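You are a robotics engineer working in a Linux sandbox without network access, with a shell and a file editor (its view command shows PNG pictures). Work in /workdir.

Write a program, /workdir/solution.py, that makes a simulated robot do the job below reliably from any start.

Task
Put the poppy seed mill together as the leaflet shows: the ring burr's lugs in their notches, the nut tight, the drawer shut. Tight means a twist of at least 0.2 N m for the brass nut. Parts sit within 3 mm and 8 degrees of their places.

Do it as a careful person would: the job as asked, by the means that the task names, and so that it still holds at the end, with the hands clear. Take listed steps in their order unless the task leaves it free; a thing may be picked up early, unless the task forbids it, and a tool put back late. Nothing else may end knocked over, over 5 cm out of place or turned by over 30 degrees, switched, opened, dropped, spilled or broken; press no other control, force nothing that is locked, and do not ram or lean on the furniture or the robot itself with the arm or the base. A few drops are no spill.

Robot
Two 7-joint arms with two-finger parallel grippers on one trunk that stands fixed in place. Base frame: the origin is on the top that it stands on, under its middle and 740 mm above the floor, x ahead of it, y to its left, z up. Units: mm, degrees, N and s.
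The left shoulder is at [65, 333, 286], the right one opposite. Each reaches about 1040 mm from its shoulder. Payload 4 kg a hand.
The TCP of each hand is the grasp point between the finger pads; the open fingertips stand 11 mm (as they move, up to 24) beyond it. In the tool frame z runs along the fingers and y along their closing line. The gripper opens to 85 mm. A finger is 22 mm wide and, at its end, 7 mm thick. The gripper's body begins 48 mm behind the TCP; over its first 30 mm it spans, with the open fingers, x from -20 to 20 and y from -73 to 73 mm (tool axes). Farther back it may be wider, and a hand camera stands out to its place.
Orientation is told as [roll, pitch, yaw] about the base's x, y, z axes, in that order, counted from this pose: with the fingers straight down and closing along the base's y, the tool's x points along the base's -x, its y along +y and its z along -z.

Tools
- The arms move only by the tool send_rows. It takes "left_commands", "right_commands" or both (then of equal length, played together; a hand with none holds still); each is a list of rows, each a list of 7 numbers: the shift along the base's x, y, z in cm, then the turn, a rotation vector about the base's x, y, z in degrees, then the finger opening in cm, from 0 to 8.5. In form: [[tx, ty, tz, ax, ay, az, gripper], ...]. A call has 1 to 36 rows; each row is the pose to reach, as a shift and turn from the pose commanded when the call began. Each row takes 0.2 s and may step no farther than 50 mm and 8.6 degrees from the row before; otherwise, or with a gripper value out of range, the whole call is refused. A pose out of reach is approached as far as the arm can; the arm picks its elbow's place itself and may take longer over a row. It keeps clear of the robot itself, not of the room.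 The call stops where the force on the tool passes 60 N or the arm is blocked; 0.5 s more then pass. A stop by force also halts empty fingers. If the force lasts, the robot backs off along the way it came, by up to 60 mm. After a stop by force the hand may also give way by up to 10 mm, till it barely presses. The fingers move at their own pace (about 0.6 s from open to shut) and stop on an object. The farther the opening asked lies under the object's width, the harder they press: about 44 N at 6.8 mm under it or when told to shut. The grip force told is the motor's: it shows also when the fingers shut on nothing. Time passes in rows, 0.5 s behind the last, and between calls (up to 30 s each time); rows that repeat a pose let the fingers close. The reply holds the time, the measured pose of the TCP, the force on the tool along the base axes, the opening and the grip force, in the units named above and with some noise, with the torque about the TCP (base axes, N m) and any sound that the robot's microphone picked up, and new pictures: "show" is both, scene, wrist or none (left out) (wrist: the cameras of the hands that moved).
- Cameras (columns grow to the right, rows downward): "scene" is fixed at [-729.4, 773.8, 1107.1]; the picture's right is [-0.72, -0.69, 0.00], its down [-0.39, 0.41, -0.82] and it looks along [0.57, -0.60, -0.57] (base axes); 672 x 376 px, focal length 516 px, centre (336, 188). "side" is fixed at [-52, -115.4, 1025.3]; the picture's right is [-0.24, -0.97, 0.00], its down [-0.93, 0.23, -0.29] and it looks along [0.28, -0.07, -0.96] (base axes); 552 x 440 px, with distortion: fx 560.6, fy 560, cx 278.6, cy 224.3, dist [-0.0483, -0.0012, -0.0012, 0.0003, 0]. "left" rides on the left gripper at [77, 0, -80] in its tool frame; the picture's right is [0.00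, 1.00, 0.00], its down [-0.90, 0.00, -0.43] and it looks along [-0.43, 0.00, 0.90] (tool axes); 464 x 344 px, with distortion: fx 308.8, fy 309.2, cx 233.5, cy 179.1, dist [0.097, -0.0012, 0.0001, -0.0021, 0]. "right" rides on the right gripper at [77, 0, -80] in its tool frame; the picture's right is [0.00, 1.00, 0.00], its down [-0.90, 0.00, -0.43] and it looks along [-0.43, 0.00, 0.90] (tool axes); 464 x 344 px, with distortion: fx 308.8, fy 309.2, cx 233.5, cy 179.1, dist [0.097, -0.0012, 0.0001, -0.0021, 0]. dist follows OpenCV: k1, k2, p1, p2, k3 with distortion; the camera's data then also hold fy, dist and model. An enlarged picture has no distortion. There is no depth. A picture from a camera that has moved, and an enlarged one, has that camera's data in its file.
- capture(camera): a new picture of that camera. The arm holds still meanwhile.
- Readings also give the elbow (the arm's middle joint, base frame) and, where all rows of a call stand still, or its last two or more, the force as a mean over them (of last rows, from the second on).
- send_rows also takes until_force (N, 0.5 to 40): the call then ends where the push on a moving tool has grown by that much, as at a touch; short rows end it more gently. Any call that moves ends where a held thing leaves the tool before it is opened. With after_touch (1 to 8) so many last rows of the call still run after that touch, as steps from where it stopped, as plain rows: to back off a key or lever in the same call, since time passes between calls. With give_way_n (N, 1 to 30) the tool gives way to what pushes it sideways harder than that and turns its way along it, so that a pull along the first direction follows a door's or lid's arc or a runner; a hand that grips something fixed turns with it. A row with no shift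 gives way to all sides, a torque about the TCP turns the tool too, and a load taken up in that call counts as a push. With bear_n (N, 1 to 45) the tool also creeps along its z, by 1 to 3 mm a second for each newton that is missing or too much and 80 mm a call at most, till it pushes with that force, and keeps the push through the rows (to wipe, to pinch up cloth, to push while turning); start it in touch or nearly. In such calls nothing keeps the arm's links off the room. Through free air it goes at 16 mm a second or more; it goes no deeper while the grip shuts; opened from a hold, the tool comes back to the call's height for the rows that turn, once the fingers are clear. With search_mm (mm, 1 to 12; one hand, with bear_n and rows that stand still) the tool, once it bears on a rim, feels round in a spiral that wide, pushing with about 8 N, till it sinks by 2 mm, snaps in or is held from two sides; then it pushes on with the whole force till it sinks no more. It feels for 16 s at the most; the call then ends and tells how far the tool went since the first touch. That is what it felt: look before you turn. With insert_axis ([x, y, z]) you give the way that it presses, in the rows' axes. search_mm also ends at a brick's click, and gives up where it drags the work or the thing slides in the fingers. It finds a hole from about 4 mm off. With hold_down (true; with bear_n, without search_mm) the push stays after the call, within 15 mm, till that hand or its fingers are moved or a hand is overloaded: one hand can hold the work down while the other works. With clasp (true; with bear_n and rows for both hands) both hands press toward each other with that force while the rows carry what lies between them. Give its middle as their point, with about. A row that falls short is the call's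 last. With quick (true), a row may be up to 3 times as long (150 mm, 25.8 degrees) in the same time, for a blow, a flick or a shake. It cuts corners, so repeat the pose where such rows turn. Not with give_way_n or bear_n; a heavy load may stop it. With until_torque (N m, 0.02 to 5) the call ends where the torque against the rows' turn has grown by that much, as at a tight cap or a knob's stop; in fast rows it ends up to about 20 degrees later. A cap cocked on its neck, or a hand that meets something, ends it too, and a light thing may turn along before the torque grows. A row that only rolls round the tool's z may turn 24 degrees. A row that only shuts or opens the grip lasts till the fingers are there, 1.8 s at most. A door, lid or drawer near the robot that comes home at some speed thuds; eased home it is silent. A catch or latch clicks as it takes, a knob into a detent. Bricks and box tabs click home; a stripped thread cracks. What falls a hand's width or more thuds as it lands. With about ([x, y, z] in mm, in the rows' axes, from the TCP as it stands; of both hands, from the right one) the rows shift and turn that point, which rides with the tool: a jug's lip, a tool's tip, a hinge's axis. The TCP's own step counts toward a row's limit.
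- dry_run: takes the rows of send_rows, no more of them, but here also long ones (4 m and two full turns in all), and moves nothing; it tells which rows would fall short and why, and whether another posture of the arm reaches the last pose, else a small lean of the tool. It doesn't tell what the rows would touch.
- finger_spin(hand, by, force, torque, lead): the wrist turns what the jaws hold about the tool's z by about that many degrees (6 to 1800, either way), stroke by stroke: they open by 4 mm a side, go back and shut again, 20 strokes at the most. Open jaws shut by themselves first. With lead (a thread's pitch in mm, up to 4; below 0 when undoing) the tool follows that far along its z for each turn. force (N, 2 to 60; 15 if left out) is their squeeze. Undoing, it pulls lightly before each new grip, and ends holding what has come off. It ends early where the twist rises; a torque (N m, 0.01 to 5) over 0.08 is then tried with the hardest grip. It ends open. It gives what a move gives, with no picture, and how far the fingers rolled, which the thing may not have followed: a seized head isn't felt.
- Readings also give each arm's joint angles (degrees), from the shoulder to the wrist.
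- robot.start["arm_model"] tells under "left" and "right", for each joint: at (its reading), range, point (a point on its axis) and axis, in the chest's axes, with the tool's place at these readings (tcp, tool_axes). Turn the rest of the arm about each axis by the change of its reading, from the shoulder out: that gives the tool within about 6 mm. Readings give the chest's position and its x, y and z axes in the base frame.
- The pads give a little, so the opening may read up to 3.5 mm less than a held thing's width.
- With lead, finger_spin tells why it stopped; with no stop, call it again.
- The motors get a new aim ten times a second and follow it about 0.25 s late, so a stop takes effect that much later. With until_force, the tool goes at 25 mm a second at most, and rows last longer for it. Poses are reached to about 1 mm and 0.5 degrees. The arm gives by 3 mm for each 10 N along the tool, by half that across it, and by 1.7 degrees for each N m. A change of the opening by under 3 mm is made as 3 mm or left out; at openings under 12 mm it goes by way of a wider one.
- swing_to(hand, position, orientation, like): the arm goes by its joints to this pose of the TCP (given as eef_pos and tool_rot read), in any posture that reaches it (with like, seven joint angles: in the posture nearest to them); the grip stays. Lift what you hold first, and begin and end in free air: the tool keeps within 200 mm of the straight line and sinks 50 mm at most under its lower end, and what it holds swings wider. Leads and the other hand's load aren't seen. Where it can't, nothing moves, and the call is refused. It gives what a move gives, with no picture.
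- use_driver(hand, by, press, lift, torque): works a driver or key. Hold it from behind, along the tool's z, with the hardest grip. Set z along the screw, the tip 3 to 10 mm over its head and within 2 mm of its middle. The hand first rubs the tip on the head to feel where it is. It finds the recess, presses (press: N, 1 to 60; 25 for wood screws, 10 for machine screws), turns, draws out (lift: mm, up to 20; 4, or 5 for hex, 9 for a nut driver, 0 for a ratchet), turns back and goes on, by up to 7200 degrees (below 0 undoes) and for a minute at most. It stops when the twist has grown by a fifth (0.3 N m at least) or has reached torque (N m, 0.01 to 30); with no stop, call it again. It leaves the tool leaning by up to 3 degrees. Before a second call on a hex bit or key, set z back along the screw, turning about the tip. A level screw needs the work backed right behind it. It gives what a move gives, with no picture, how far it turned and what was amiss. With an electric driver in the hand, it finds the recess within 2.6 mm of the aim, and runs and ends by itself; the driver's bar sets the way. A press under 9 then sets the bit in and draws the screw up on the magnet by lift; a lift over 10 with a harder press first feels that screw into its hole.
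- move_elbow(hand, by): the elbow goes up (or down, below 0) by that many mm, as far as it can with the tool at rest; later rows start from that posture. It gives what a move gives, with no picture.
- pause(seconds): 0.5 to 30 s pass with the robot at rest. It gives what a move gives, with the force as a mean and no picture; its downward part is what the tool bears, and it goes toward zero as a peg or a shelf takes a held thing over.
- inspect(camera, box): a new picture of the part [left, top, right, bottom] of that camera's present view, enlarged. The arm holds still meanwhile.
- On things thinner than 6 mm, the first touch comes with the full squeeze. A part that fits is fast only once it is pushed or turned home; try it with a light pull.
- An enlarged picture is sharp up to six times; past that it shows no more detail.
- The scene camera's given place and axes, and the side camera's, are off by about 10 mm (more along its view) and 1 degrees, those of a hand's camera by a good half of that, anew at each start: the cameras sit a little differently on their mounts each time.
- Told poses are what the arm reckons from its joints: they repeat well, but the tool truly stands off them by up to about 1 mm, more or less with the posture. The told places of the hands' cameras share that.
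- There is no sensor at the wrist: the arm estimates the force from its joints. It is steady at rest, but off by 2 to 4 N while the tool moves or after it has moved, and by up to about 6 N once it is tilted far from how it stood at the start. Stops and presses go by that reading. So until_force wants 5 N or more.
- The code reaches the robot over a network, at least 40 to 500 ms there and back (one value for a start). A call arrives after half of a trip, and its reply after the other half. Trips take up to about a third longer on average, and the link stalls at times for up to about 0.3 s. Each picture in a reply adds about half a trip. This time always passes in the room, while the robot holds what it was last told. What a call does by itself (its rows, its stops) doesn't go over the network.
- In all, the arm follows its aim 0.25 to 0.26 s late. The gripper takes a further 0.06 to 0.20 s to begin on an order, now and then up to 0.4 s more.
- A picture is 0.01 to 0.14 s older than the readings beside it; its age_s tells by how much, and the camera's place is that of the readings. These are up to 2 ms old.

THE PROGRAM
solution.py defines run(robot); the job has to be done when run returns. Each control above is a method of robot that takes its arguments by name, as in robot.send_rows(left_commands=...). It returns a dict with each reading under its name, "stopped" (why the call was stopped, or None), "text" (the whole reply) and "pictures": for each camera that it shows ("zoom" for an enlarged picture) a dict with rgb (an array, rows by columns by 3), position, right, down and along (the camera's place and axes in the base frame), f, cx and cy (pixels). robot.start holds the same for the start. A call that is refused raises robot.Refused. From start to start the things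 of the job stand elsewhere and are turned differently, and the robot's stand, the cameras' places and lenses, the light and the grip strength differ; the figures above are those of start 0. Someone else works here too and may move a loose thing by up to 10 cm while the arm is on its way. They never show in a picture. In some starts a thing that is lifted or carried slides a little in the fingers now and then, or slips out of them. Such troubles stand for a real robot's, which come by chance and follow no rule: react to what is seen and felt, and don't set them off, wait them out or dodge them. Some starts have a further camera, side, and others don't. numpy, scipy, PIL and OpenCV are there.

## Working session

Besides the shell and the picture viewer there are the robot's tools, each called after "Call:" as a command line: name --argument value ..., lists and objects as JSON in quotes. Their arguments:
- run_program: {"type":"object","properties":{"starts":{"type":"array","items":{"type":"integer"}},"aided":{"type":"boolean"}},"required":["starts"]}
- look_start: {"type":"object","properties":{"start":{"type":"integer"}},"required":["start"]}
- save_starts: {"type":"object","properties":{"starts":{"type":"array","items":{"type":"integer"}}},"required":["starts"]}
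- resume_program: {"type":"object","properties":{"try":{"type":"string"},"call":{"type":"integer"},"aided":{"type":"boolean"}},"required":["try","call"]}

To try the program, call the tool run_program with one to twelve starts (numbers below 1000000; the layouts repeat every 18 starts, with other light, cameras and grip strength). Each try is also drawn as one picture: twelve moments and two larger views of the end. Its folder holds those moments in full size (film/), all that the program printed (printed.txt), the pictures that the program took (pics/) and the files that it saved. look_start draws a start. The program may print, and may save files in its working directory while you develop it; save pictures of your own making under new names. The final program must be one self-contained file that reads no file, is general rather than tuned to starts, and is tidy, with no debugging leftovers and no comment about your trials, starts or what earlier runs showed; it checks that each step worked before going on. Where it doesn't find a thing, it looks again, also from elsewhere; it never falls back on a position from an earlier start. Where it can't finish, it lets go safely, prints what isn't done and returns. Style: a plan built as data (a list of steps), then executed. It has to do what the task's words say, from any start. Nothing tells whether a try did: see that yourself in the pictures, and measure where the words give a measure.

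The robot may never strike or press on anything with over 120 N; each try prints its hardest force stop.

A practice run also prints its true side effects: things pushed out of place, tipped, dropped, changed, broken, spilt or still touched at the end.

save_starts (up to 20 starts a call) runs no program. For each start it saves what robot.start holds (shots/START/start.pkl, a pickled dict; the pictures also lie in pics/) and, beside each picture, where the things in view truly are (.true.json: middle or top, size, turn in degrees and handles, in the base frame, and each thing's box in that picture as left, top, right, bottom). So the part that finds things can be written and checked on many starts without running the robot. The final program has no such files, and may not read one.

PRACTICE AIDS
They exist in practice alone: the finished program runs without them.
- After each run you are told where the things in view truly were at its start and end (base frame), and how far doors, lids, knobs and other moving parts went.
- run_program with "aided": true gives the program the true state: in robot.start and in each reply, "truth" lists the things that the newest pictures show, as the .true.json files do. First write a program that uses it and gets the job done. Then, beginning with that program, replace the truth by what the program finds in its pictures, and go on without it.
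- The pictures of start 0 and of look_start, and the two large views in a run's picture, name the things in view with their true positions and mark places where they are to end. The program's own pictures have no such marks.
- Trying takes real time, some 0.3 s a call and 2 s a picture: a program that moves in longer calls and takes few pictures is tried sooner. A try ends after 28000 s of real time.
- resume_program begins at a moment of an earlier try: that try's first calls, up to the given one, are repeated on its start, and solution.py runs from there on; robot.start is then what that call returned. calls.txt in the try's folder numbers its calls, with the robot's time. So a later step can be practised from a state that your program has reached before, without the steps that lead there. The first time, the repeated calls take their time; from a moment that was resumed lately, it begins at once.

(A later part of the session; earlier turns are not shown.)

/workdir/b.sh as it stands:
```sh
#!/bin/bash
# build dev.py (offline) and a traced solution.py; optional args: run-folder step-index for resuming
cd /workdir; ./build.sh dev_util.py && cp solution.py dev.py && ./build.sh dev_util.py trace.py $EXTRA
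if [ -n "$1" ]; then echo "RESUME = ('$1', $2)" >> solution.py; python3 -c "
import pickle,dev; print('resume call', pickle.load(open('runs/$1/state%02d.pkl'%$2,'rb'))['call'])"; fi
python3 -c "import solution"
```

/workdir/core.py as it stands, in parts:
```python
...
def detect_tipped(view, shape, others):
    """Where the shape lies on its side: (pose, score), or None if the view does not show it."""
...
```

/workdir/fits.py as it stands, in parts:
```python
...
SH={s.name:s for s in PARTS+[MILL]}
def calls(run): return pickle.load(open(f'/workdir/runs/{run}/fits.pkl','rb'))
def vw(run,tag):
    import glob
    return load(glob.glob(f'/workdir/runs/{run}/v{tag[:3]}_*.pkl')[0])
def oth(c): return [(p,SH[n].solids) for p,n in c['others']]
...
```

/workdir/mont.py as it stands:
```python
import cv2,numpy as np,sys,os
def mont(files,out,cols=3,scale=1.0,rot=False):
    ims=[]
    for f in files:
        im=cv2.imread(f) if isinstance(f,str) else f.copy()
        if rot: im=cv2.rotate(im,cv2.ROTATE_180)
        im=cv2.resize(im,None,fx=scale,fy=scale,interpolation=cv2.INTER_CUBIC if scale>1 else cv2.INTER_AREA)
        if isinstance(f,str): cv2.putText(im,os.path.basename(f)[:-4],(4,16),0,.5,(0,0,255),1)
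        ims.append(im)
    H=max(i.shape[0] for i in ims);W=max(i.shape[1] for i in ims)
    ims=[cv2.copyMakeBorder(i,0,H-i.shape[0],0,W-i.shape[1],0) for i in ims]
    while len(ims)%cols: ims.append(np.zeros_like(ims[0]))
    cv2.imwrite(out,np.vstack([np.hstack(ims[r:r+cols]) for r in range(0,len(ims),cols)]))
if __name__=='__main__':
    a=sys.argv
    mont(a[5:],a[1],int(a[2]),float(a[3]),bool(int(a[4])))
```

```bash
cd /workdir && cat src/g_job.py
```

```text
# ------------------------------------------------------------------------ looking and travelling

PARTS = [DRAWER, FUNNEL, RING, CRANK, CONE, NUT, WASHER]
SURE = 0.7                          # a score above which a sighting needs no second look
TABLE_STATIONS = [(300, -150), (300, -420), (300, 130), (470, -150), (470, -420), (470, 130),
                  (170, -150), (300, -650), (300, 400), (30, -170), (30, 170)]
MILL_STATIONS = [(-110, 110), (-110, -110), (-260, -130), (-260, 130), (40, -130), (40, 130)]


def facing_robot(mill):
    return mill if mill[0, 0] > 0 else mill @ turn("z", 180)


def has_moved(shape, old, new):
    return (np.linalg.norm(shape.centre(new) - shape.centre(old)) > 9
            or abs(heading(invert(old) @ new)) > 8)


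class Lookout:
    """The two arms and what their cameras have seen; one arm works while the other is parked."""

    def __init__(self, robot):
        self.robot, self.bench = robot, Bench()
        self.arms = {side: Arm(robot, side) for side in ("left", "right")}
        self.arm, self.mill_for = None, {}

    @property
    def ready_arms(self):
        """The arms with a calibrated camera (before that, both), the working one first."""
        arms = [arm for arm in self.arms.values() if arm.camera.calibrated] or self.arms.values()
        return sorted(arms, key=lambda arm: arm is not self.arm)

    def park(self, arm):
        self.arm = arm
        self.travel(shift(*PARKING[arm.side]) @ turn("z", 180) @ FINGERS_DOWN)

    def use(self, arm):
        for other in self.arms.values():
            if other is not arm and self.arm in (other, None):
                self.park(other)
        self.arm, self.bench.mill = arm, self.mill_for.get(arm.side, self.bench.mill)

    def travel(self, goal, load=np.zeros((0, 4))):
        """Go to a pose in free air, over the top of everything; the load is given as spheres."""
        arm = self.arm
        if arm.pose[2, 3] < TRANSIT - 10:
            arm.reach(raised(arm.pose))
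        (end,), (margin,) = arm.chain.inverse(raised(goal)[None])
        if margin < 0:
            raise Setback(f"the {arm.side} arm cannot reach that far")
        middle = (arm.joints + end) / 2
        spheres = np.vstack([hand_spheres(arm.width), load])
        bodies = self.bench.obstacles(arm) + [(shift(), [rod(2000, -10, 130)])]

        def room(via):
            path = np.vstack([np.linspace(arm.joints, via, 16), np.linspace(via, end, 16)])
            return min(clearance(bodies, arm.chain.forward(path[2:-2])[0], spheres).min(), 20)

        vias = [middle + [0, -back, 0, bend, 0, back - bend, 0]
                for back, bend in ((0, 0), (10, 0), (0, -15), (20, 0), (10, -20), (30, 10), (25, -20))]
        via = max(vias, key=room)
        if via is not vias[0]:
            arm.swing(via)
        arm.swing(end)
        if goal[2, 3] < TRANSIT - 1:
            arm.reach(goal)

    def go_to_look(self, arm, poses):
        """Take the arm to the first of the poses that suits it; tells whether there was one."""
        poses = np.array(poses)
        gaps = clearance(self.bench.obstacles(arm), poses, hand_spheres(WIDE_OPEN))
        margins = np.minimum(postures(arm, poses)[1], postures(arm, raised(poses))[1])
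        for pose in poses[(gaps > 20) & (margins > 10) & ((poses @ arm.camera.on_tool)[:, 2, 2] < -0.55)]:
            with suppress(self.robot.Refused):
                self.use(arm)
                self.travel(pose)
                if arm.opening < WIDE_OPEN - 3:
                    arm.grip(WIDE_OPEN)
                return True
        return False

    def overviews(self, stations, height=520):
        """Wide views straight down on the table, from those of the stations that an arm reaches."""
        for x, y in stations:
            for arm in self.ready_arms:
                if self.go_to_look(arm, [arm.eye_on(np.array([x, y, 0.0]), height, 25, bearing=bearing)
                                         for bearing in (0, 45, -45, 90, -90, 135, -135, 180)]):
                    yield arm.look_round()
                    break

    def find_mill(self):
        best = None
        for view in self.overviews(TABLE_STATIONS):
            best = likeliest([best, detect(view, MILL)])
            if best and best[1] > 0.6:
                break
        if not best:
            raise Setback("the mill is not in sight")
        self.bench.mill = facing_robot(best[0])

    def calibrate(self, arm):
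        """Look at the bare mill from all round, to learn where the camera and the mill truly are."""
        target, sightings = MILL.centre(self.bench.mill), []
        for spin, distance in ((-145, 220), (-75, 380), (0, 220), (75, 380), (145, 220)):
            if self.go_to_look(arm, [arm.eye_on(target, far, slant, share * spin)
                                     for share in (1, 0.7, 0.5) for far in (distance, 290)
                                     for slant in (18, 5, 30, 42, -10)]):
                view = arm.look(target, 105)
                found = detect(view, MILL)
                if found:
                    sightings.append((view, facing_robot(found[0])))
        if len(sightings) >= 4:
            mill, error = calibrate(sightings, self.bench.mill, 1.0 if self.mill_for else 10.0)
            if error < 0.45:
                arm.camera.calibrated = True
                self.mill_for[arm.side] = self.bench.mill = mill

    def calibrate_cameras(self):
        for arm in sorted(self.arms.values(),
                          key=lambda arm: np.linalg.norm(arm.chain.points[0] - self.bench.mill[:3, 3])):
            self.calibrate(arm)
        if not self.mill_for:
            raise Setback("the views of the mill do not agree")

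    def search(self, shapes, views, finders=(detect,)):
        """Look for parts on the table in view after view; gives the views that it took."""
        scores, taken = dict.fromkeys(shapes, 0.5), []
        for view in views:
            taken.append(view)
            for shape in [shape for shape in shapes if scores[shape] < SURE]:
                for find in finders:
                    found = find(view, shape, self.bench.things(shape))
                    if found and found[1] > scores[shape]:
                        self.bench.loose[shape], scores[shape] = found
            if min(scores.values()) >= SURE:
                break
        return taken

    def stations_round_mill(self):
        spots = carry(self.bench.mill, np.c_[MILL_STATIONS, np.zeros(len(MILL_STATIONS))])
        return [(max(x, 150), y) for x, y, _ in spots]

    def survey(self):
        views = self.search(PARTS, self.overviews(self.stations_round_mill()))
        self.bench.mark_work_area()
        foot = leaflet_foot(views, self.bench.mill)
        if foot is not None:
            self.bench.easel = foot

    def find_again(self, shape, lost_at):
        """Search for a part that may have fallen over, beginning where it was lost."""
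        self.bench.loose.pop(shape, None)
        views = chain(self.overviews([lost_at], 330),
                      self.overviews([lost_at, *self.stations_round_mill(), *TABLE_STATIONS]))
        self.search([shape], views, (detect, detect_tipped))
        if shape not in self.bench.loose:
            raise DeadEnd(f"the {shape.name} is not in sight")

    def sight(self, shape):
        """Measure a loose part from close by, and make sure that nothing round it has been moved."""
        loose, expected = self.bench.loose, self.bench.loose[shape]
        centre = shape.centre(expected)
        wide, changed = self.arm.look(centre, 400), []
        for other, old in loose.items():
            near = np.linalg.norm(other.centre(old) - centre) < 200 + other.size
            found = near and lean(old) < TIPPED and detect(wide, other, self.bench.things(other))
            if found and found[1] > SURE and has_moved(other, old, other.turned_like(found[0], old)):
                loose[other] = found[0]
                changed.append(other.name)
        if changed:
            raise Setback(f"the {' and the '.join(changed)} stood elsewhere")
        view, others = self.arm.look(centre, shape.size + 22), self.bench.things(shape)
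        found = lean(expected) < TIPPED and detect(view, shape, others)
        if not found or found[1] < SURE:                # a glare can hide its colours, but not its edges
            pose, score = follow_push(view, shape, expected, centre, others)
            if score > 0.6 and not clashes(shape, pose, others):
                found = likeliest([found, (pose, score)])
        if not found or found[1] < 0.5:
            del loose[shape]
            raise Setback(f"the {shape.name} is gone from its place")
        loose[shape] = shape.turned_like(found[0], expected)
        if has_moved(shape, expected, loose[shape]):
            raise Setback(f"the {shape.name} stood elsewhere")
        return loose[shape]

    def sight_mill(self, view, in_front=()):
        """The mill's pose as this view has it, which takes out the arm's own error here."""
        mill = self.bench.mill
        found, score = refine(view, MILL, mill, [1.5, 1.5, 0.5, 0, 0, 0.3], (1.5, 1.0, 0.7, 0.5),
                              others=[*self.bench.things(MILL), *in_front])
        return found if score > 0.35 else mill

    def sight_on_mill(self, part):
        """How far back from its seat a part stands on the mill, and its pose; None if not there."""
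        target = carry(self.bench.mill @ part.seat, np.array([part.landmark]))[0]
        for arm in self.ready_arms:
            if self.go_to_look(arm, [arm.eye_on(target, 240, slant, spin) for spin, slant in (
                    (140, 12), (-140, 12), (90, 25), (-90, 25), (120, 0), (-120, 0), (0, 50), (0, -5))]):
                break
        view = self.arm.look(target, 80)
        seat = self.sight_mill(view, [(self.bench.mill @ part.seat, part.shape.solids)]) @ part.seat
        poses = [seat @ turn("y", -sag) @ frame(np.multiply(part.way, -back))
                 for sag in part.sags for back in np.arange(-1, part.mouth, 1.5)]
        pose, score = find_along(view, part.shape, poses, self.bench.things(part.shape))
        return (-(invert(seat) @ pose)[:3, 3] @ part.way, pose) if score > 0.5 else None
```

```bash
cd /workdir && cat src/h_work.py src/i_plan.py
```

```text
# ------------------------------------------------------------------------------ handling the parts

TOUCH = 8.0                         # the push at which a guarded move stops
SEATED, SHUT = 2.5, 2.0             # how near to its seat a part, and the drawer, has to be seen
NUT_GRIP_Z, NUT_WIDTH = CRANK_TOP + 3.5, 26.0
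THREAD_TURN = 6 * 360               # from the start of the thread to the nut's seat
STROKE, STROKE_TWIST = 240, 0.35    # a stroke on the nut, and the twist in N m that ends it
PROOF_TWIST = 0.22                  # the measured twist in N m that shows the nut to be tight
PUSH_PATH = [*range(102, 70, -8), *range(70, 6, -4), *np.arange(6, -4.1, -1.25)]


@dataclass
class Load:
    """A part in the fingers."""
    shape: Shape
    grasped: np.ndarray             # its pose in the tool's frame when it was grasped
    pose: np.ndarray                # the same as last seen
    score: float                    # how well it showed when it was grasped
    width: float

    @property
    def spheres(self):
        return np.insert(carry(self.pose, self.shape.points), 3, 4.0, axis=1)


class Job(Lookout):
    """Takes the parts from the table and fits them."""

    def __init__(self, robot):
        super().__init__(robot)
        self.load, self.failed_grasps, self.mishap_at = None, [], TABLE_STATIONS[0]
        self.mishaps = (Setback, robot.Refused, ValueError, cv2.error)

    @property
    def holding(self):
        return self.load is not None and self.arm.width > self.load.width - 2.5

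    def check_grip(self):
        if not self.holding:
            raise Setback(f"the {self.load.shape.name} slipped out of the fingers")

    def feel_to(self, pose, pace=5.0):
        """Move the load toward a pose of the tool until it touches; gives what is left of the way."""
        self.arm.go(pose, pace, until_force=TOUCH)
        self.check_grip()
        return (pose - self.arm.pose)[:3, 3]

    def bring(self, goal):
        """Carry the load to a pose of the tool, or above it."""
        route = plan_route(self.bench, self.arm, goal, self.load.spheres)
        if route is None:
            self.travel(raised(goal), self.load.spheres)
        else:
            self.arm.follow(route)

    def take(self, shape, transfer, way_out=30 * UP):
        """Grasp a part and draw it clear of where it stands, on the table or on the mill."""
        arm, grip, on_table = transfer.arm, transfer.grip, shape in self.bench.loose
        self.use(arm)
        arm.grip(grip.opening)
        self.failed_grasps.append(transfer.source @ transfer.spin @ grip.tool)
        self.travel(self.failed_grasps[-1] @ shift(z=-HOVER))
        pose = (self.sight(shape) if on_table else transfer.source) @ transfer.spin
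        tool = pose @ grip.tool
        self.bench.loose.pop(shape, None)
        arm.settle(tool @ shift(z=-42))
        arm.go(tool, 5, until_force=TOUCH)
        if np.linalg.norm((tool - arm.pose)[:3, 3]) > 3.5:
            arm.go(tool @ shift(z=-HOVER))
            raise Setback(f"the fingers did not get round the {shape.name}")
        arm.grip(0)
        if not max(grip.width - 4, 1.5) < arm.width < grip.width + 3.5:
            self.let_go(grip.opening)
            raise Setback(f"the fingers shut on something else than the {shape.name}")
        pose, score = follow_push(arm.look(shape.centre(pose), shape.size + 10), shape, pose,
                                  arm.pads[:3, 3], self.bench.things())
        self.load = Load(shape, invert(arm.pose) @ pose, invert(arm.pose) @ pose, score, arm.width)
        arm.move(way_out, pace=6)
        try:
            self.check_grip()
            self.sight_load()
        except Setback:
            if on_table and self.holding:
                self.put_down(pose)
            raise
        self.failed_grasps.pop()

    def sight_load(self):
        """Measure the part in the fingers. One view cannot tell a long slide well enough."""
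        arm, load = self.arm, self.load
        grasped, pads = arm.pose @ load.grasped, arm.pads
        view = arm.look(load.shape.centre(grasped), load.shape.size + 12)
        pose, score = follow_slide(view, load.shape, grasped, pads, self.bench.things())
        slide = np.linalg.norm((pose @ invert(grasped) @ pads - pads)[:3, 3])
        if slide > LEAST_SLIDE or score < min(0.45, 0.7 * load.score):
            raise Setback(f"the {load.shape.name} has slid in the fingers")
        load.pose = invert(arm.pose) @ pose

    def let_go(self, opening):
        self.load = None
        self.arm.grip(max(opening, 14))
        self.arm.reach(self.arm.pose @ shift(z=-35))

    def put_down(self, goal):
        """Lower the load on to the table, to a pose right below it."""
        self.feel_to(moved(goal @ invert(self.load.pose), -4 * UP))
        self.bench.loose[self.load.shape] = goal
        self.let_go(self.load.width + 10)

    def set_down(self, goals):
        """Stand the load on the table, at the handiest of the goal poses."""
        load, tools = self.load, goals @ invert(self.load.pose)
        costs, _ = path_costs(self.bench, self.arm, load.shape, place_paths(tools, -UP, 0, 45),
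                              load.width + 10, 14)
        self.bring(moved(tools[costs.argmin()], 45 * UP))
        self.put_down(goals[costs.argmin()])

    def relocate(self, shape, transfer):
        self.take(shape, transfer)
        self.set_down(transfer.goal[None])

    def ease(self, shape, grips, onward):
        """Move a part elsewhere if `onward`, which plans its next move from a pose, finds it awkward."""
        direct = onward(self.bench.loose[shape])
        if not direct or direct.cost > AWKWARD:
            transfer = plan_setting_down(self.bench, self.ready_arms, shape, grips, onward, self.failed_grasps)
            if transfer and (not direct or transfer.cost < direct.cost - 1):
                self.relocate(shape, transfer)

    def make_handy(self, part, earlier=()):
        """See that a part stands upright, and where it is easy to fit once the earlier ones are in."""
        shape, bench = part.shape, self.bench

        def righting(pose):
            return plan_righting(bench.with_loose(shape, pose), self.ready_arms, part, self.failed_grasps)

        def fitting(pose):
            later = bench.with_fitted(earlier).with_loose(shape, pose)
            return plan_fitting(later, self.ready_arms, part, self.failed_grasps)

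        if shape not in bench.loose:
            self.find_again(shape, self.mishap_at)
        if lean(bench.loose[shape]) > TIPPED:
            self.ease(shape, part.side_grips, righting)
            transfer = righting(bench.loose[shape])
            if not transfer:
                raise DeadEnd(f"there is no room to stand the {shape.name} up")
            self.relocate(shape, transfer)
            self.find_again(shape, transfer.goal[:2, 3])
            if lean(bench.loose[shape]) > TIPPED:
                raise Setback(f"the {shape.name} has not stood up")
        self.ease(shape, part.grips, fitting)

    def insert(self, part, seat):
        """Bring the load to where it is let go; `seat` is its pose in the mill's frame."""
        arm, load, mill = self.arm, self.load, self.bench.mill
        way = mill[:3, :3] @ part.way

        def tool(back, trial=part.trials[0]):
            return moved(mill @ seat @ shift(*trial[:3]) @ turn("z", trial[3]) @ invert(load.pose), -way * back)

        def sight():
            self.sight_load()
            view = arm.look(carry(mill, np.array([part.focus]))[0], 75)
            return self.sight_mill(view, [(arm.pose @ load.pose, load.shape.solids)])

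        self.bring(tool(part.entry + 10))
        self.sight_load()
        self.feel_to(tool(part.entry))
        try:
            arm.settle(tool(part.entry))
            for trial in part.trials:
                self.feel_to(tool(part.mouth, trial))
                mill = sight()
                arm.settle(tool(part.mouth, trial))
                press = 3.0 if part.release == part.rest else 0.0
                if self.feel_to(tool(part.release - press, trial), 3) @ way - press < (2.5 if press else 1.3):
                    return
            raise Setback(f"the {load.shape.name} does not go in")
        except Setback:
            if self.holding:
                arm.move(way * ((tool(part.entry) - arm.pose)[:3, 3] @ way), pace=8)
            raise

    def check_seat(self, part):
        """Note a part as fitted if it is on its seat; gives its pose if it is stuck short of that."""
        back, pose = self.sight_on_mill(part) or (np.inf, None)
        if back > part.rest + SEATED:
            return pose
        self.bench.fitted[part.shape] = part.seat
        return None

    def fit(self, part):
        shape, bench = part.shape, self.bench
        stuck = None if shape in bench.loose or shape in bench.fitted else self.check_seat(part)
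        if shape in bench.fitted:
            return
        if stuck is None:
            self.make_handy(part)
        transfer = plan_fitting(bench if stuck is None else bench.with_loose(shape, stuck),
                                self.ready_arms, part, self.failed_grasps)
        if not transfer:
            bench.loose.pop(shape, None)
            raise Setback(f"there is no room to grasp the {shape.name}")
        seat, way = invert(bench.mill) @ transfer.goal, bench.mill[:3, :3] @ part.way
        if stuck is None:
            self.take(shape, transfer)
        else:
            self.take(shape, transfer, -way * (part.entry - (transfer.goal - stuck)[:3, 3] @ way))
        self.insert(part, seat)
        self.let_go(self.load.width + 9)
        self.check_seat(part)
        if shape not in bench.fitted:
            raise Setback(f"the {shape.name} is not on its seat")

    def check_home(self, part, tolerance):
        """Tell whether a fitted part is all the way home; it is fitted anew if it is not there at all."""
        found = self.sight_on_mill(part)
        if not found:
            del self.bench.fitted[part.shape]
        return found is not None and found[0] < tolerance

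    def straddle_nut(self, stroke):
        """Bring the open fingers round the nut, with the wrist wound back for a stroke."""
        choices = []
        for arm in self.ready_arms:
            tools = (self.mill_for[arm.side] @ shift(z=NUT_GRIP_Z + fingertips(NUT_WIDTH))
                     @ NUT.spins @ FINGERS_DOWN)
            joints, margins = postures(arm, tools)
            best = np.abs(joints[:, 6] * arm.chain.roll_sense + stroke / 2).argmin()
            choices.append((min(margins[best], 30), arm, tools[best]))
        _, arm, tool = max(choices, key=lambda item: item[0])
        self.use(arm)
        self.travel(raised(tool))
        if abs(arm.width - NUT_WIDTH - 10) > 3:
            arm.grip(NUT_WIDTH + 10)
        arm.go(tool, 5, until_force=TOUCH)
        if arm.pose[2, 3] > tool[2, 3] + 4:
            raise Setback("the fingers did not get round the nut")
        arm.settle(tool)
        return arm

    def turn_nut(self):
        """Give the nut one stroke; tells whether a rising twist ended it."""
        arm = self.straddle_nut(STROKE)
        arm.grip(0)
        if arm.width < NUT_WIDTH - 5:
            del self.bench.fitted[NUT]
            self.let_go(NUT_WIDTH + 10)
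            raise Setback("the nut is not on the thread")
        stopped = arm.send(np.outer(np.linspace(0, 1, 31)[1:], [0, 0, 0, 0, 0, -STROKE]), until_torque=STROKE_TWIST)
        arm.grip(NUT_WIDTH + 10)
        return bool(stopped)

    def twist_nut(self, degrees, twist):
        """Turn the nut a little; tells whether it stood the twist."""
        arm = self.straddle_nut(degrees)
        reply = arm.read(self.robot.finger_spin(hand=arm.side, by=degrees, force=30, torque=twist, lead=0.01))
        return "torque" in (reply["stopped"] or "")

    def tighten(self, part):
        """Run the nut down until it stands the proof, and nip it up beyond that."""
        self.fit(part)
        tight = any((self.turn_nut() or turned >= THREAD_TURN) and self.twist_nut(120, PROOF_TWIST)
                    for turned in range(STROKE, 2 * THREAD_TURN, STROKE))
        if tight:
            self.twist_nut(30, STROKE_TWIST)
        if not (self.check_home(part, SEATED) and tight):
            raise Setback("the nut is not tight")

    def shut(self, part):
        """Push the drawer home by its knob. The fingers rise with it as it rights itself on the sill."""
        self.fit(part)
        plan = plan_pushing(self.bench, self.ready_arms, part)
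        if not plan:
            raise DeadEnd("there is no room to push the drawer")
        arm, tool = plan
        self.use(arm)
        way, home = self.bench.mill[:3, :3] @ part.way, self.bench.mill @ tool
        path = np.array([moved(home, -way * back - UP * knob_sag(back)) for back in PUSH_PATH])
        arm.grip(0)
        self.travel(moved(path[0], 50 * UP))
        arm.go(path[0], 5, until_force=TOUCH)
        arm.send(np.c_[(path - arm.pose)[:, :3, 3], np.zeros((len(path), 3))], until_force=1.5 * TOUCH)
        arm.move(-15 * way)
        self.let_go(0)
        arm.grip(WIDE_OPEN)
        if not self.check_home(part, SHUT):
            raise Setback("the drawer is not shut")

    def recover(self):
        """Put down what is held, and get the hand clear."""
        arm = self.arm
        if self.holding:
            with suppress(*self.mishaps):
                self.set_down(standing_places(self.bench, self.ready_arms, self.load.shape))
            self.mishap_at = arm.pose[:2, 3]
        if self.holding:
            arm.move((20 - arm.pose[2, 3]) * UP, pace=8, until_force=TOUCH)
            self.let_go(self.load.width + 10)
        self.load = None
        arm.go(raised(arm.pose))
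        arm.grip(WIDE_OPEN)

    def carry_out(self, step):
        """Do a step, trying again after a setback; tells whether it got done."""
        for _ in range(step.tries):
            try:
                step.action(self, *step.arguments)
                return True
            except self.mishaps as mishap:
                print(f"{step.what}: {mishap}")
                if self.arm:
                    self.mishap_at = self.arm.pose[:2, 3]
                    with suppress(*self.mishaps):
                        self.recover()
                if isinstance(mishap, DeadEnd):
                    break
        return False


# -------------------------------------------------------------------------------------- the plan

SHAFT_TRIALS = [(0, 0, 0, 0), (0, 0, 0, 0), (1, 0, 0, 1.5), (-1, 0, 0, -1.5), (0, 1, 0, 0), (0, -1, 0, 0),
                (2, 0, 0, -2.5), (-2, 0, 0, 2.5)]
DRAWER_TRIALS = [(0, aside, up, 0) for aside, up in
                 ((0, 1.5), (0, 3), (0, 0), (1.2, 1.5), (-1.2, 1.5), (1.2, 3.5), (-1.2, 3.5), (0, -1.5))]


def on_shaft(shape, z, yaw, grips, close_fit, release, rest=0.0, **when_fallen):
    """A part that goes down the shaft to the height z; its close fit begins at `close_fit`."""
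    return Part(shape, shift(z=z) @ turn("z", yaw), grips, SHAFT_TIP + 10 - z, close_fit + 4 - z, release, rest,
                SHAFT_TRIALS, landmark=shape.middle, focus=(0, 0, 85), **when_fallen)


WASHER_PART = on_shaft(WASHER, DECK, 0, round_pinches(23, 1.5), SHOULDER, 29,
                       side_grips=wheel_pinches(WASHER, 23, 4, 8), rim=11.5)
CONE_PART = on_shaft(CONE, DECK + 8, 0, round_pinches(38, 1.5), SHOULDER, 22,
                     side_grips=wheel_pinches(CONE, 38, 4.5), rim=19.2)
RING_PART = on_shaft(RING, DECK, 90, pinches(57, 26, range(0, 180, 15)), HOUSING_TOP, 6)
FUNNEL_PART = on_shaft(FUNNEL, DECK + 24, 0, wall_pinches((0, 20, -20)), DECK + 36, 0,
                       side_grips=wall_pinches((20, -20, 35, -35)))
CRANK_PART = on_shaft(CRANK, SHOULDER, -90,
                      pinches(22, 2, (0, 180)) + pinches(22, 2, (-30, 30, 150, 210), cost=1.5), HEX_TOP, 0,
                      side_grips=lying_crank_pinches())
NUT_PART = on_shaft(NUT, CRANK_TOP, 0, round_pinches(NUT_WIDTH, 2), SHAFT_TIP, 6, 6,
                    side_grips=wheel_pinches(NUT, NUT_WIDTH, 7, 14), rim=13)
DRAWER_PART = Part(DRAWER, shift(OPENING_X, 0, SILL), pinches(59, 14, (0, 180), 24) + plate_pinches(),
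                   entry=DRAWER_LENGTH + 14, mouth=DRAWER_LENGTH + 7, release=64, rest=DRAWER_LENGTH,
                   trials=DRAWER_TRIALS, landmark=(-35, 0, 30), focus=(OPENING_X, 0, 40),
                   way=(1, 0, 0), sags=(0, 3.5, 7))
ORDER = [WASHER_PART, CONE_PART, RING_PART, FUNNEL_PART, CRANK_PART, NUT_PART, DRAWER_PART]


@dataclass
class Step:
    what: str
    action: Callable
    arguments: tuple = ()
    tries: int = 12


PLAN = [
    Step("find the mill", Job.find_mill, tries=2),
    Step("calibrate the hand cameras", Job.calibrate_cameras, tries=2),
    Step("find the parts", Job.survey, tries=2),
    Step("make sure the crank can be got at later", Job.make_handy, (CRANK_PART, ORDER[:4])),
    Step("make sure the nut can be got at later", Job.make_handy, (NUT_PART, ORDER[:5])),
    Step("put the thrust washer on the shaft", Job.fit, (WASHER_PART,)),
    Step("put the cone burr on the shaft", Job.fit, (CONE_PART,)),
    Step("set the ring burr's lugs in their notches", Job.fit, (RING_PART,)),
    Step("set the funnel on the ring burr", Job.fit, (FUNNEL_PART,)),
    Step("put the crank on the shaft's hexagon", Job.fit, (CRANK_PART,)),
    Step("put the nut on the thread", Job.fit, (NUT_PART,)),
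    Step("screw the nut tight", Job.tighten, (NUT_PART,), tries=4),
    Step("put the drawer in its opening", Job.fit, (DRAWER_PART,)),
    Step("push the drawer shut", Job.shut, (DRAWER_PART,), tries=6),
]


def run(robot):
    job = Job(robot)
    for index, step in enumerate(PLAN):
        if not job.carry_out(step):
            print("Not done: " + "; ".join(undone.what for undone in PLAN[index:]) + ".")
            break
    else:
        print("The mill is put together.")
    if job.arm:
        with suppress(*job.mishaps):
            job.park(job.arm)
```

```bash
cd /workdir && cat trace.py dev_util.py fits.py lg.sh
```

```text
# ---- dev tracing (never part of the final program)
import itertools, time as _time, traceback
_log = []
def LOG(*a):
    _log.append(' '.join(str(x) for x in a)); open('log.txt', 'w').write('\n'.join(_log) + '\n')
class Tap:
    def __init__(s, robot):
        s._r = robot; s.start = robot.start; s.Refused = robot.Refused; s.last = robot.start; s.n = 0; s.truth = {}
    def __getattr__(s, name):
        def call(**kw):
            rep = getattr(s._r, name)(**kw); s.n += 1
            t = rep.get('truth')
            for x in (t['things'] if isinstance(t, dict) else t or []): s.truth[x['name']] = x
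            if 'time_s' in rep and 'left_eef_pos' in rep:
                s.last = rep
                ex = [l for l in rep['text'].split('\n') if not l.split(':')[0].startswith(('left_', 'right_', 'chest', 'time', 'truth')) and 'joints allow' not in l]
                if ex: LOG('    #%d' % s.n, name, ' | '.join(ex).replace('; the commanded pose now lies on the row\'s line, as far along as the tool got', '')[:300])
            return rep
        return call
G = {}
def _wrap(owner, name, after=None, before=None):
    f = owner[name] if isinstance(owner, dict) else getattr(owner, name)
    def g(*a, **k):
        b = before(*a, **k) if before else None
        r = f(*a, **k)
        if after: after(r, b, *a, **k)
        return r
    if isinstance(owner, dict): owner[name] = g
    else: setattr(owner, name, g)
def rel(a, b): return np.round(pv(invert(a) @ b), 1).tolist()
def at(): return '#%d t%.0f' % (G['tap'].n, G['tap'].last['time_s'])
_n = itertools.count()
def _kept(v, b, arm, *a, **k):
    v.tag = '%03d_%s' % (next(_n), arm.side[0]); G['view'] = v.tag
    ok, jpg = cv2.imencode('.png', np.clip(v.rgb, 0, 255).astype(np.uint8))
    pickle.dump(dict(png=jpg, focal=v.focal, centre=v.centre, told=v.told, error=v.camera.error.copy(), cal=v.camera.calibrated, tool=v.fingers[0][0], width=arm.width, call=G['tap'].n), open('v' + v.tag + '.pkl', 'wb'))
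def _pack(others):
    names = {id(s.solids): s.name for s in PARTS + [MILL]}
    return [(p, names[id(s)]) for p, s in others]
_calls = []
def _record(fn, view, shape, args, others, result):
    _calls.append(dict(fn=fn, view=view.tag, shape=shape.name, args=args, others=_pack(others), result=result)); pickle.dump(_calls, open('fits.pkl', 'wb'))
def install():
    g = globals()
    _wrap(Arm, 'look', _kept); _wrap(Arm, 'look_round', _kept)
    def det(r, b, view, shape, others=(), **k):
        _record('detect', view, shape, (), others, r)
        LOG('  detect', view.tag, shape.name, r and (np.round(pv(r[0]), 1)[[0, 1, 2, 5]].tolist(), round(float(r[1]), 2)))
    _wrap(g, 'detect', det)
    _wrap(g, 'calibrate', lambda r, b, s, *a: LOG('calibrate', len(s), pv(r[0]), s[0][0].camera.error, round(r[1], 3)))
    _wrap(g, 'leaflet_foot', lambda r, b, *a: LOG('easel', r is not None and pv(r)))
    def fs(r, b, view, shape, pose, pads, others):
        _record('follow_slide', view, shape, (pose, pads), others, r)
        LOG('  slide', view.tag, shape.name, np.round(pv(invert(pads) @ r[0] @ invert(pose) @ pads), 1).tolist(), round(float(r[1]), 2), 'w', G['job'].arm.width)
    _wrap(g, 'follow_slide', fs)
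    def fa(r, b, view, shape, poses, others):
        _record('find_along', view, shape, (poses,), others, r)
        LOG('  along', view.tag, shape.name, np.round(pv(invert(G['job'].bench.mill) @ r[0]), 1).tolist(), round(float(r[1]), 2))
    _wrap(g, 'find_along', fa)
    _wrap(Job, 'sight_mill', lambda r, b, job, view, *a: LOG('  mill', view.tag, rel(job.bench.mill, r)))
    _wrap(Job, 'take', lambda r, b, job, shape, t, *a: LOG('  taken', at(), 'w', job.arm.width, G['tap'].last[job.arm.side + '_finger_force'], 'in hand', rel(invert(t.grip.tool), job.load.pose)),
          lambda job, shape, t, *a: LOG('take', at(), shape.name, t.arm.side, 'cost %.1f lean %.0f' % (t.cost, 180 - lean(t.grip.tool))))
    def ft(r, b, job, pose, *a):
        LOG('  feel', at(), 'left', r.round(1).tolist(), 'part', np.round(pv(invert(job.bench.mill) @ job.arm.pose @ job.load.pose), 1).tolist(), 'F', job.arm.force.tolist())
    _wrap(Job, 'feel_to', ft)
    _wrap(Job, 'turn_nut', lambda r, b, job: LOG('  roll', at(), r, 'J', job.arm.joints[[2, 6]].tolist()))
    def fp(r, b, view, shape, pose, pivot, others, reach=4):
        if reach == 4 and not G.get("tip"):
            _record('follow_push', view, shape, (pose, pivot), others, r)
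            LOG('  push', view.tag, shape.name, np.round(pv(invert(pose) @ r[0]), 1)[[0, 1, 5]].tolist(), round(float(r[1]), 2))
    _wrap(g, 'follow_push', fp)
    def dt(r, b, view, shape, others):
        if shape.rests:
            _record('detect_tipped', view, shape, (), others, r)
            LOG('  tipped', view.tag, shape.name, r and (np.round(pv(r[0]), 1).tolist(), round(float(r[1]), 2)))
    _wrap(g, "detect_tipped", lambda *a: (G.pop("tip"), dt(*a)), lambda *a: G.update(tip=1))
    _wrap(Job, 'set_down', lambda r, b, job, goals: LOG('set down', at(), len(goals)))
    def step_start(job, step):
        G['job'] = job; LOG('==', at(), step.what, 'cpu %.0f' % _time.process_time())
        b = job.bench; name = lambda d: {s.name: p for s, p in d.items()}
        pickle.dump(dict(call=G['tap'].n, mill=b.mill, easel=b.easel, loose=name(b.loose), fitted=name(b.fitted), work_area=b.work_area, mill_for=job.mill_for, arm=job.arm and job.arm.side,
                         cams={h: (a.camera.error, a.camera.calibrated, a.opening) for h, a in job.arms.items()}, start=G['start']), open('state%02d.pkl' % PLAN0.index(step), 'wb'))
    _wrap(Job, 'carry_out', None, step_start)
    g['print'] = lambda *a: (LOG('!!', at(), *a), __import__('builtins').print(at(), *a))
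PLAN0 = list(PLAN)
_run = run
RESUME = None
import warnings; warnings.simplefilter("ignore")
def run(robot):
    tap = G['tap'] = Tap(robot); install()
    if RESUME:
        st = pickle.load(open('/workdir/runs/%s/state%02d.pkl' % RESUME, 'rb')); tap.start = st['start']; tap.n = st['call']
        init = Job.__init__; shapes = {s.name: s for s in PARTS}
        def restore(job, rb):
            init(job, rb); now = rb.pause(seconds=.5); b = job.bench
            b.mill, b.easel, b.work_area, job.mill_for = st['mill'], st['easel'], st['work_area'], st['mill_for']
            b.loose = {shapes[n]: p for n, p in st['loose'].items()}; b.fitted = {shapes[n]: p for n, p in st['fitted'].items()}
            for h, a in job.arms.items(): a.read(now); a.camera.error, a.camera.calibrated, a.opening = st['cams'][h]
            job.arm = job.arms[st['arm']]
        Job.__init__ = restore; del PLAN[:RESUME[1]]
    s = tap.start
    G['start'] = {**{k: v for k, v in s.items() if k not in ('pictures', 'truth')}, 'pictures': {h: {**s['pictures'][h], 'rgb': np.zeros(s['pictures'][h]['rgb'].shape, np.uint8)} for h in ('left', 'right')}}
    try: _run(tap)
    except Exception: LOG(traceback.format_exc()); raise
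    LOG('end', at(), 'cpu %.0f' % _time.process_time())


# ---- dev helpers
import pickle, json
np.set_printoptions(precision=2, suppress=True, linewidth=200)
def overlay(view, items, name, others=()):
    im = cv2.resize(np.clip(view.rgb, 0, 255).astype(np.uint8)[:, :, ::-1], None, fx=2, fy=2, interpolation=cv2.INTER_CUBIC) if view.rgb.shape[1] < 600 else np.clip(view.rgb, 0, 255).astype(np.uint8)[:, :, ::-1].copy()
    k = 2 if view.rgb.shape[1] < 600 else 1
    for shape, pose in items:
        e = visible_edges(view, shape, pose, others)
        for u, v in view.project(carry(pose, e[:, :3])):
            cv2.circle(im, (int((u + .5) * k * 16 - 8), int((v + .5) * k * 16 - 8)), 20, (0, 0, 255), -1, cv2.LINE_AA, 4)
    cv2.imwrite(name + '.jpg', im, [cv2.IMWRITE_JPEG_QUALITY, 90])
def keep(view, name):
    pickle.dump(dict(rgb=np.clip(view.rgb, 0, 255).astype(np.uint8), focal=view.focal, centre=view.centre, told=view.told, error=view.camera.error.copy(), cal=view.camera.calibrated, tool=view.fingers[0][0], width=2 * abs(view.fingers[0][1][3].offsets[4])), open(name + '.pkl', 'wb'))
def load(name):
    d = pickle.load(open(name, 'rb')); v = View.__new__(View)
    v.rgb = (d['rgb'] if 'rgb' in d else cv2.imdecode(d['png'], 1)).astype(np.float32); v.focal = d['focal']; v.centre = d['centre']; v.told = d['told']; v.camera = Camera(None, d['error'], d['cal']); v.fingers = [(d['tool'], finger_solids(d['width']))]
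    return v
def pv(p):
    return np.r_[p[:3, 3], Rotation.from_matrix(p[:3, :3]).as_euler('xyz', degrees=True)].round(2).tolist()
class Spy:
    """wraps robot: remembers last reply, logs stops and sounds"""
    def __init__(s, robot, first=None):
        s._r = robot; s.start = dict(robot.start); s.Refused = robot.Refused; s.last = robot.start; s.n = 0; s.truth = {}
        if first and 'left' not in s.start.get('pictures', {}):
            s.start = pickle.load(open(first, 'rb'))
        s._t(robot.start)
    def _t(s, rep):
        t = rep.get('truth')
        if t:
            for x in (t['things'] if isinstance(t, dict) else t): s.truth[x['name']] = x
    def __getattr__(s, name):
        def call(**kw):
            rep = getattr(s._r, name)(**kw); s.n += 1; s._t(rep)
            if 'time_s' in rep:
                s.last = rep
                ex = [l for l in rep['text'].split('\n') if not l.split(':')[0].startswith(('left_', 'right_', 'chest', 'time', 'truth')) and 'joints allow' not in l]
                if ex: print('    #%d' % s.n, name, ' | '.join(ex)[:400])
            return rep
        return call
    def st(s, h, tag=''):
        r = s.last
        print(tag, '#%d' % s.n, r['time_s'], r[h + '_eef_pos'], r[h + '_tool_rot'], 'F', r[h + '_contact_force'], 'T', r[h + '_wrist_torque'], 'w', r[h + '_grip_width'], r[h + '_finger_force'])
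def tool_at(p, yaw, tilt=0): return moved(turn('z', yaw) @ turn('y', tilt) @ FINGERS_DOWN, p)
def resume(robot, s):
    now = robot.start
    robot = Spy(robot, f'/workdir/shots/{s}/start.pkl')
    L, R = Arm(robot, 'left'), Arm(robot, 'right')
    if 'left_eef_pos' not in now: now = robot.pause(seconds=.5)
    for a in (L, R): a.read(now); a.opening = 0 if now[a.side + '_finger_force'] > 5 else min(85, a.width)
    return robot, L, R
"""fits.py run cols scale tag[:fn] ...  -> v/a.png with the recorded fits drawn"""
import sys; sys.path.insert(0,'/workdir')
from dev import *
from mont import mont
SH={s.name:s for s in PARTS+[MILL]}
def calls(run): return pickle.load(open(f'/workdir/runs/{run}/fits.pkl','rb'))
def vw(run,tag):
    import glob
    return load(glob.glob(f'/workdir/runs/{run}/v{tag[:3]}_*.pkl')[0])
def oth(c): return [(p,SH[n].solids) for p,n in c['others']]
def draw(v,items,label=''):
    im=np.clip(v.rgb,0,255).astype(np.uint8)[:,:,::-1].copy(); k=2 if im.shape[1]<600 else 1
    im=cv2.resize(im,None,fx=k,fy=k,interpolation=cv2.INTER_CUBIC)
    for sh,pose,others in items:
        e=visible_edges(v,sh,pose,others)
        for u,w in v.project(carry(pose,e[:,:3])): cv2.circle(im,(int((u+.5)*k*16-8),int((w+.5)*k*16-8)),28,(0,0,255),-1,cv2.LINE_AA,4)
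    cv2.putText(im,label,(5,30),0,1,(255,0,255),2); return im
if __name__=='__main__':
    ims=[]; run=sys.argv[1]
    for t in sys.argv[4:]:
        if ':' in t: run,t=t.split(':')
        C=calls(run); v=vw(run,t)
        ims.append(draw(v,[(SH[c['shape']],c['result'][0],oth(c)) for c in C if c['view'][:3]==t and c['result']],t))
    mont(ims,'v/a.png',int(sys.argv[2]),float(sys.argv[3]))
#!/bin/bash
# lg.sh run [from-pattern] [lines]
sed 's/np.float64//g; s/send_rows stopped in//; s/the force on the tool changed by as much as was asked/FORCE/; s/ hand)//' /workdir/runs/$1/log.txt | awk -v p="${2:-==}" 'f||$0~p{f=1;print}' | head -${3:-150} | cut -c1-170
```

```bash
cd /workdir && ./b.sh && cat > t23.py <<'E'
from fits import *
import glob
for d in sorted(glob.glob('runs/03*/fits.pkl')):
    run=d.split('/')[1]
    for c in calls(run):
        if c['fn']=='detect_tipped' and c['shape'] in ('crank','brass funnel'):
            v=vw(run,c['view']); r=detect_tipped(v,SH[c['shape']],oth(c))
            o=c['result']
            print(run,c['view'],c['shape'],o and round(float(o[1]),2), r and round(float(r[1]),2), o and r and (r[0]-o[0])[:3,3].round(1))
E
python3 t23.py 2>&1 | tail -40
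```

```text
030_start365 042_l brass funnel None None None
030_start368 060_l crank 0.72 0.72 [-0. -0.  0.]
031_start373 050_l crank None None None
031_start373 055_l crank None None None
031_start376 042_l brass funnel None None None
031_start377 069_l crank 0.85 0.74 [ 0.  0. -0.]
033_start380 005_l brass funnel 0.92 0.92 [ 0.  0. -0.]
034_start384 051_r brass funnel None None None
```

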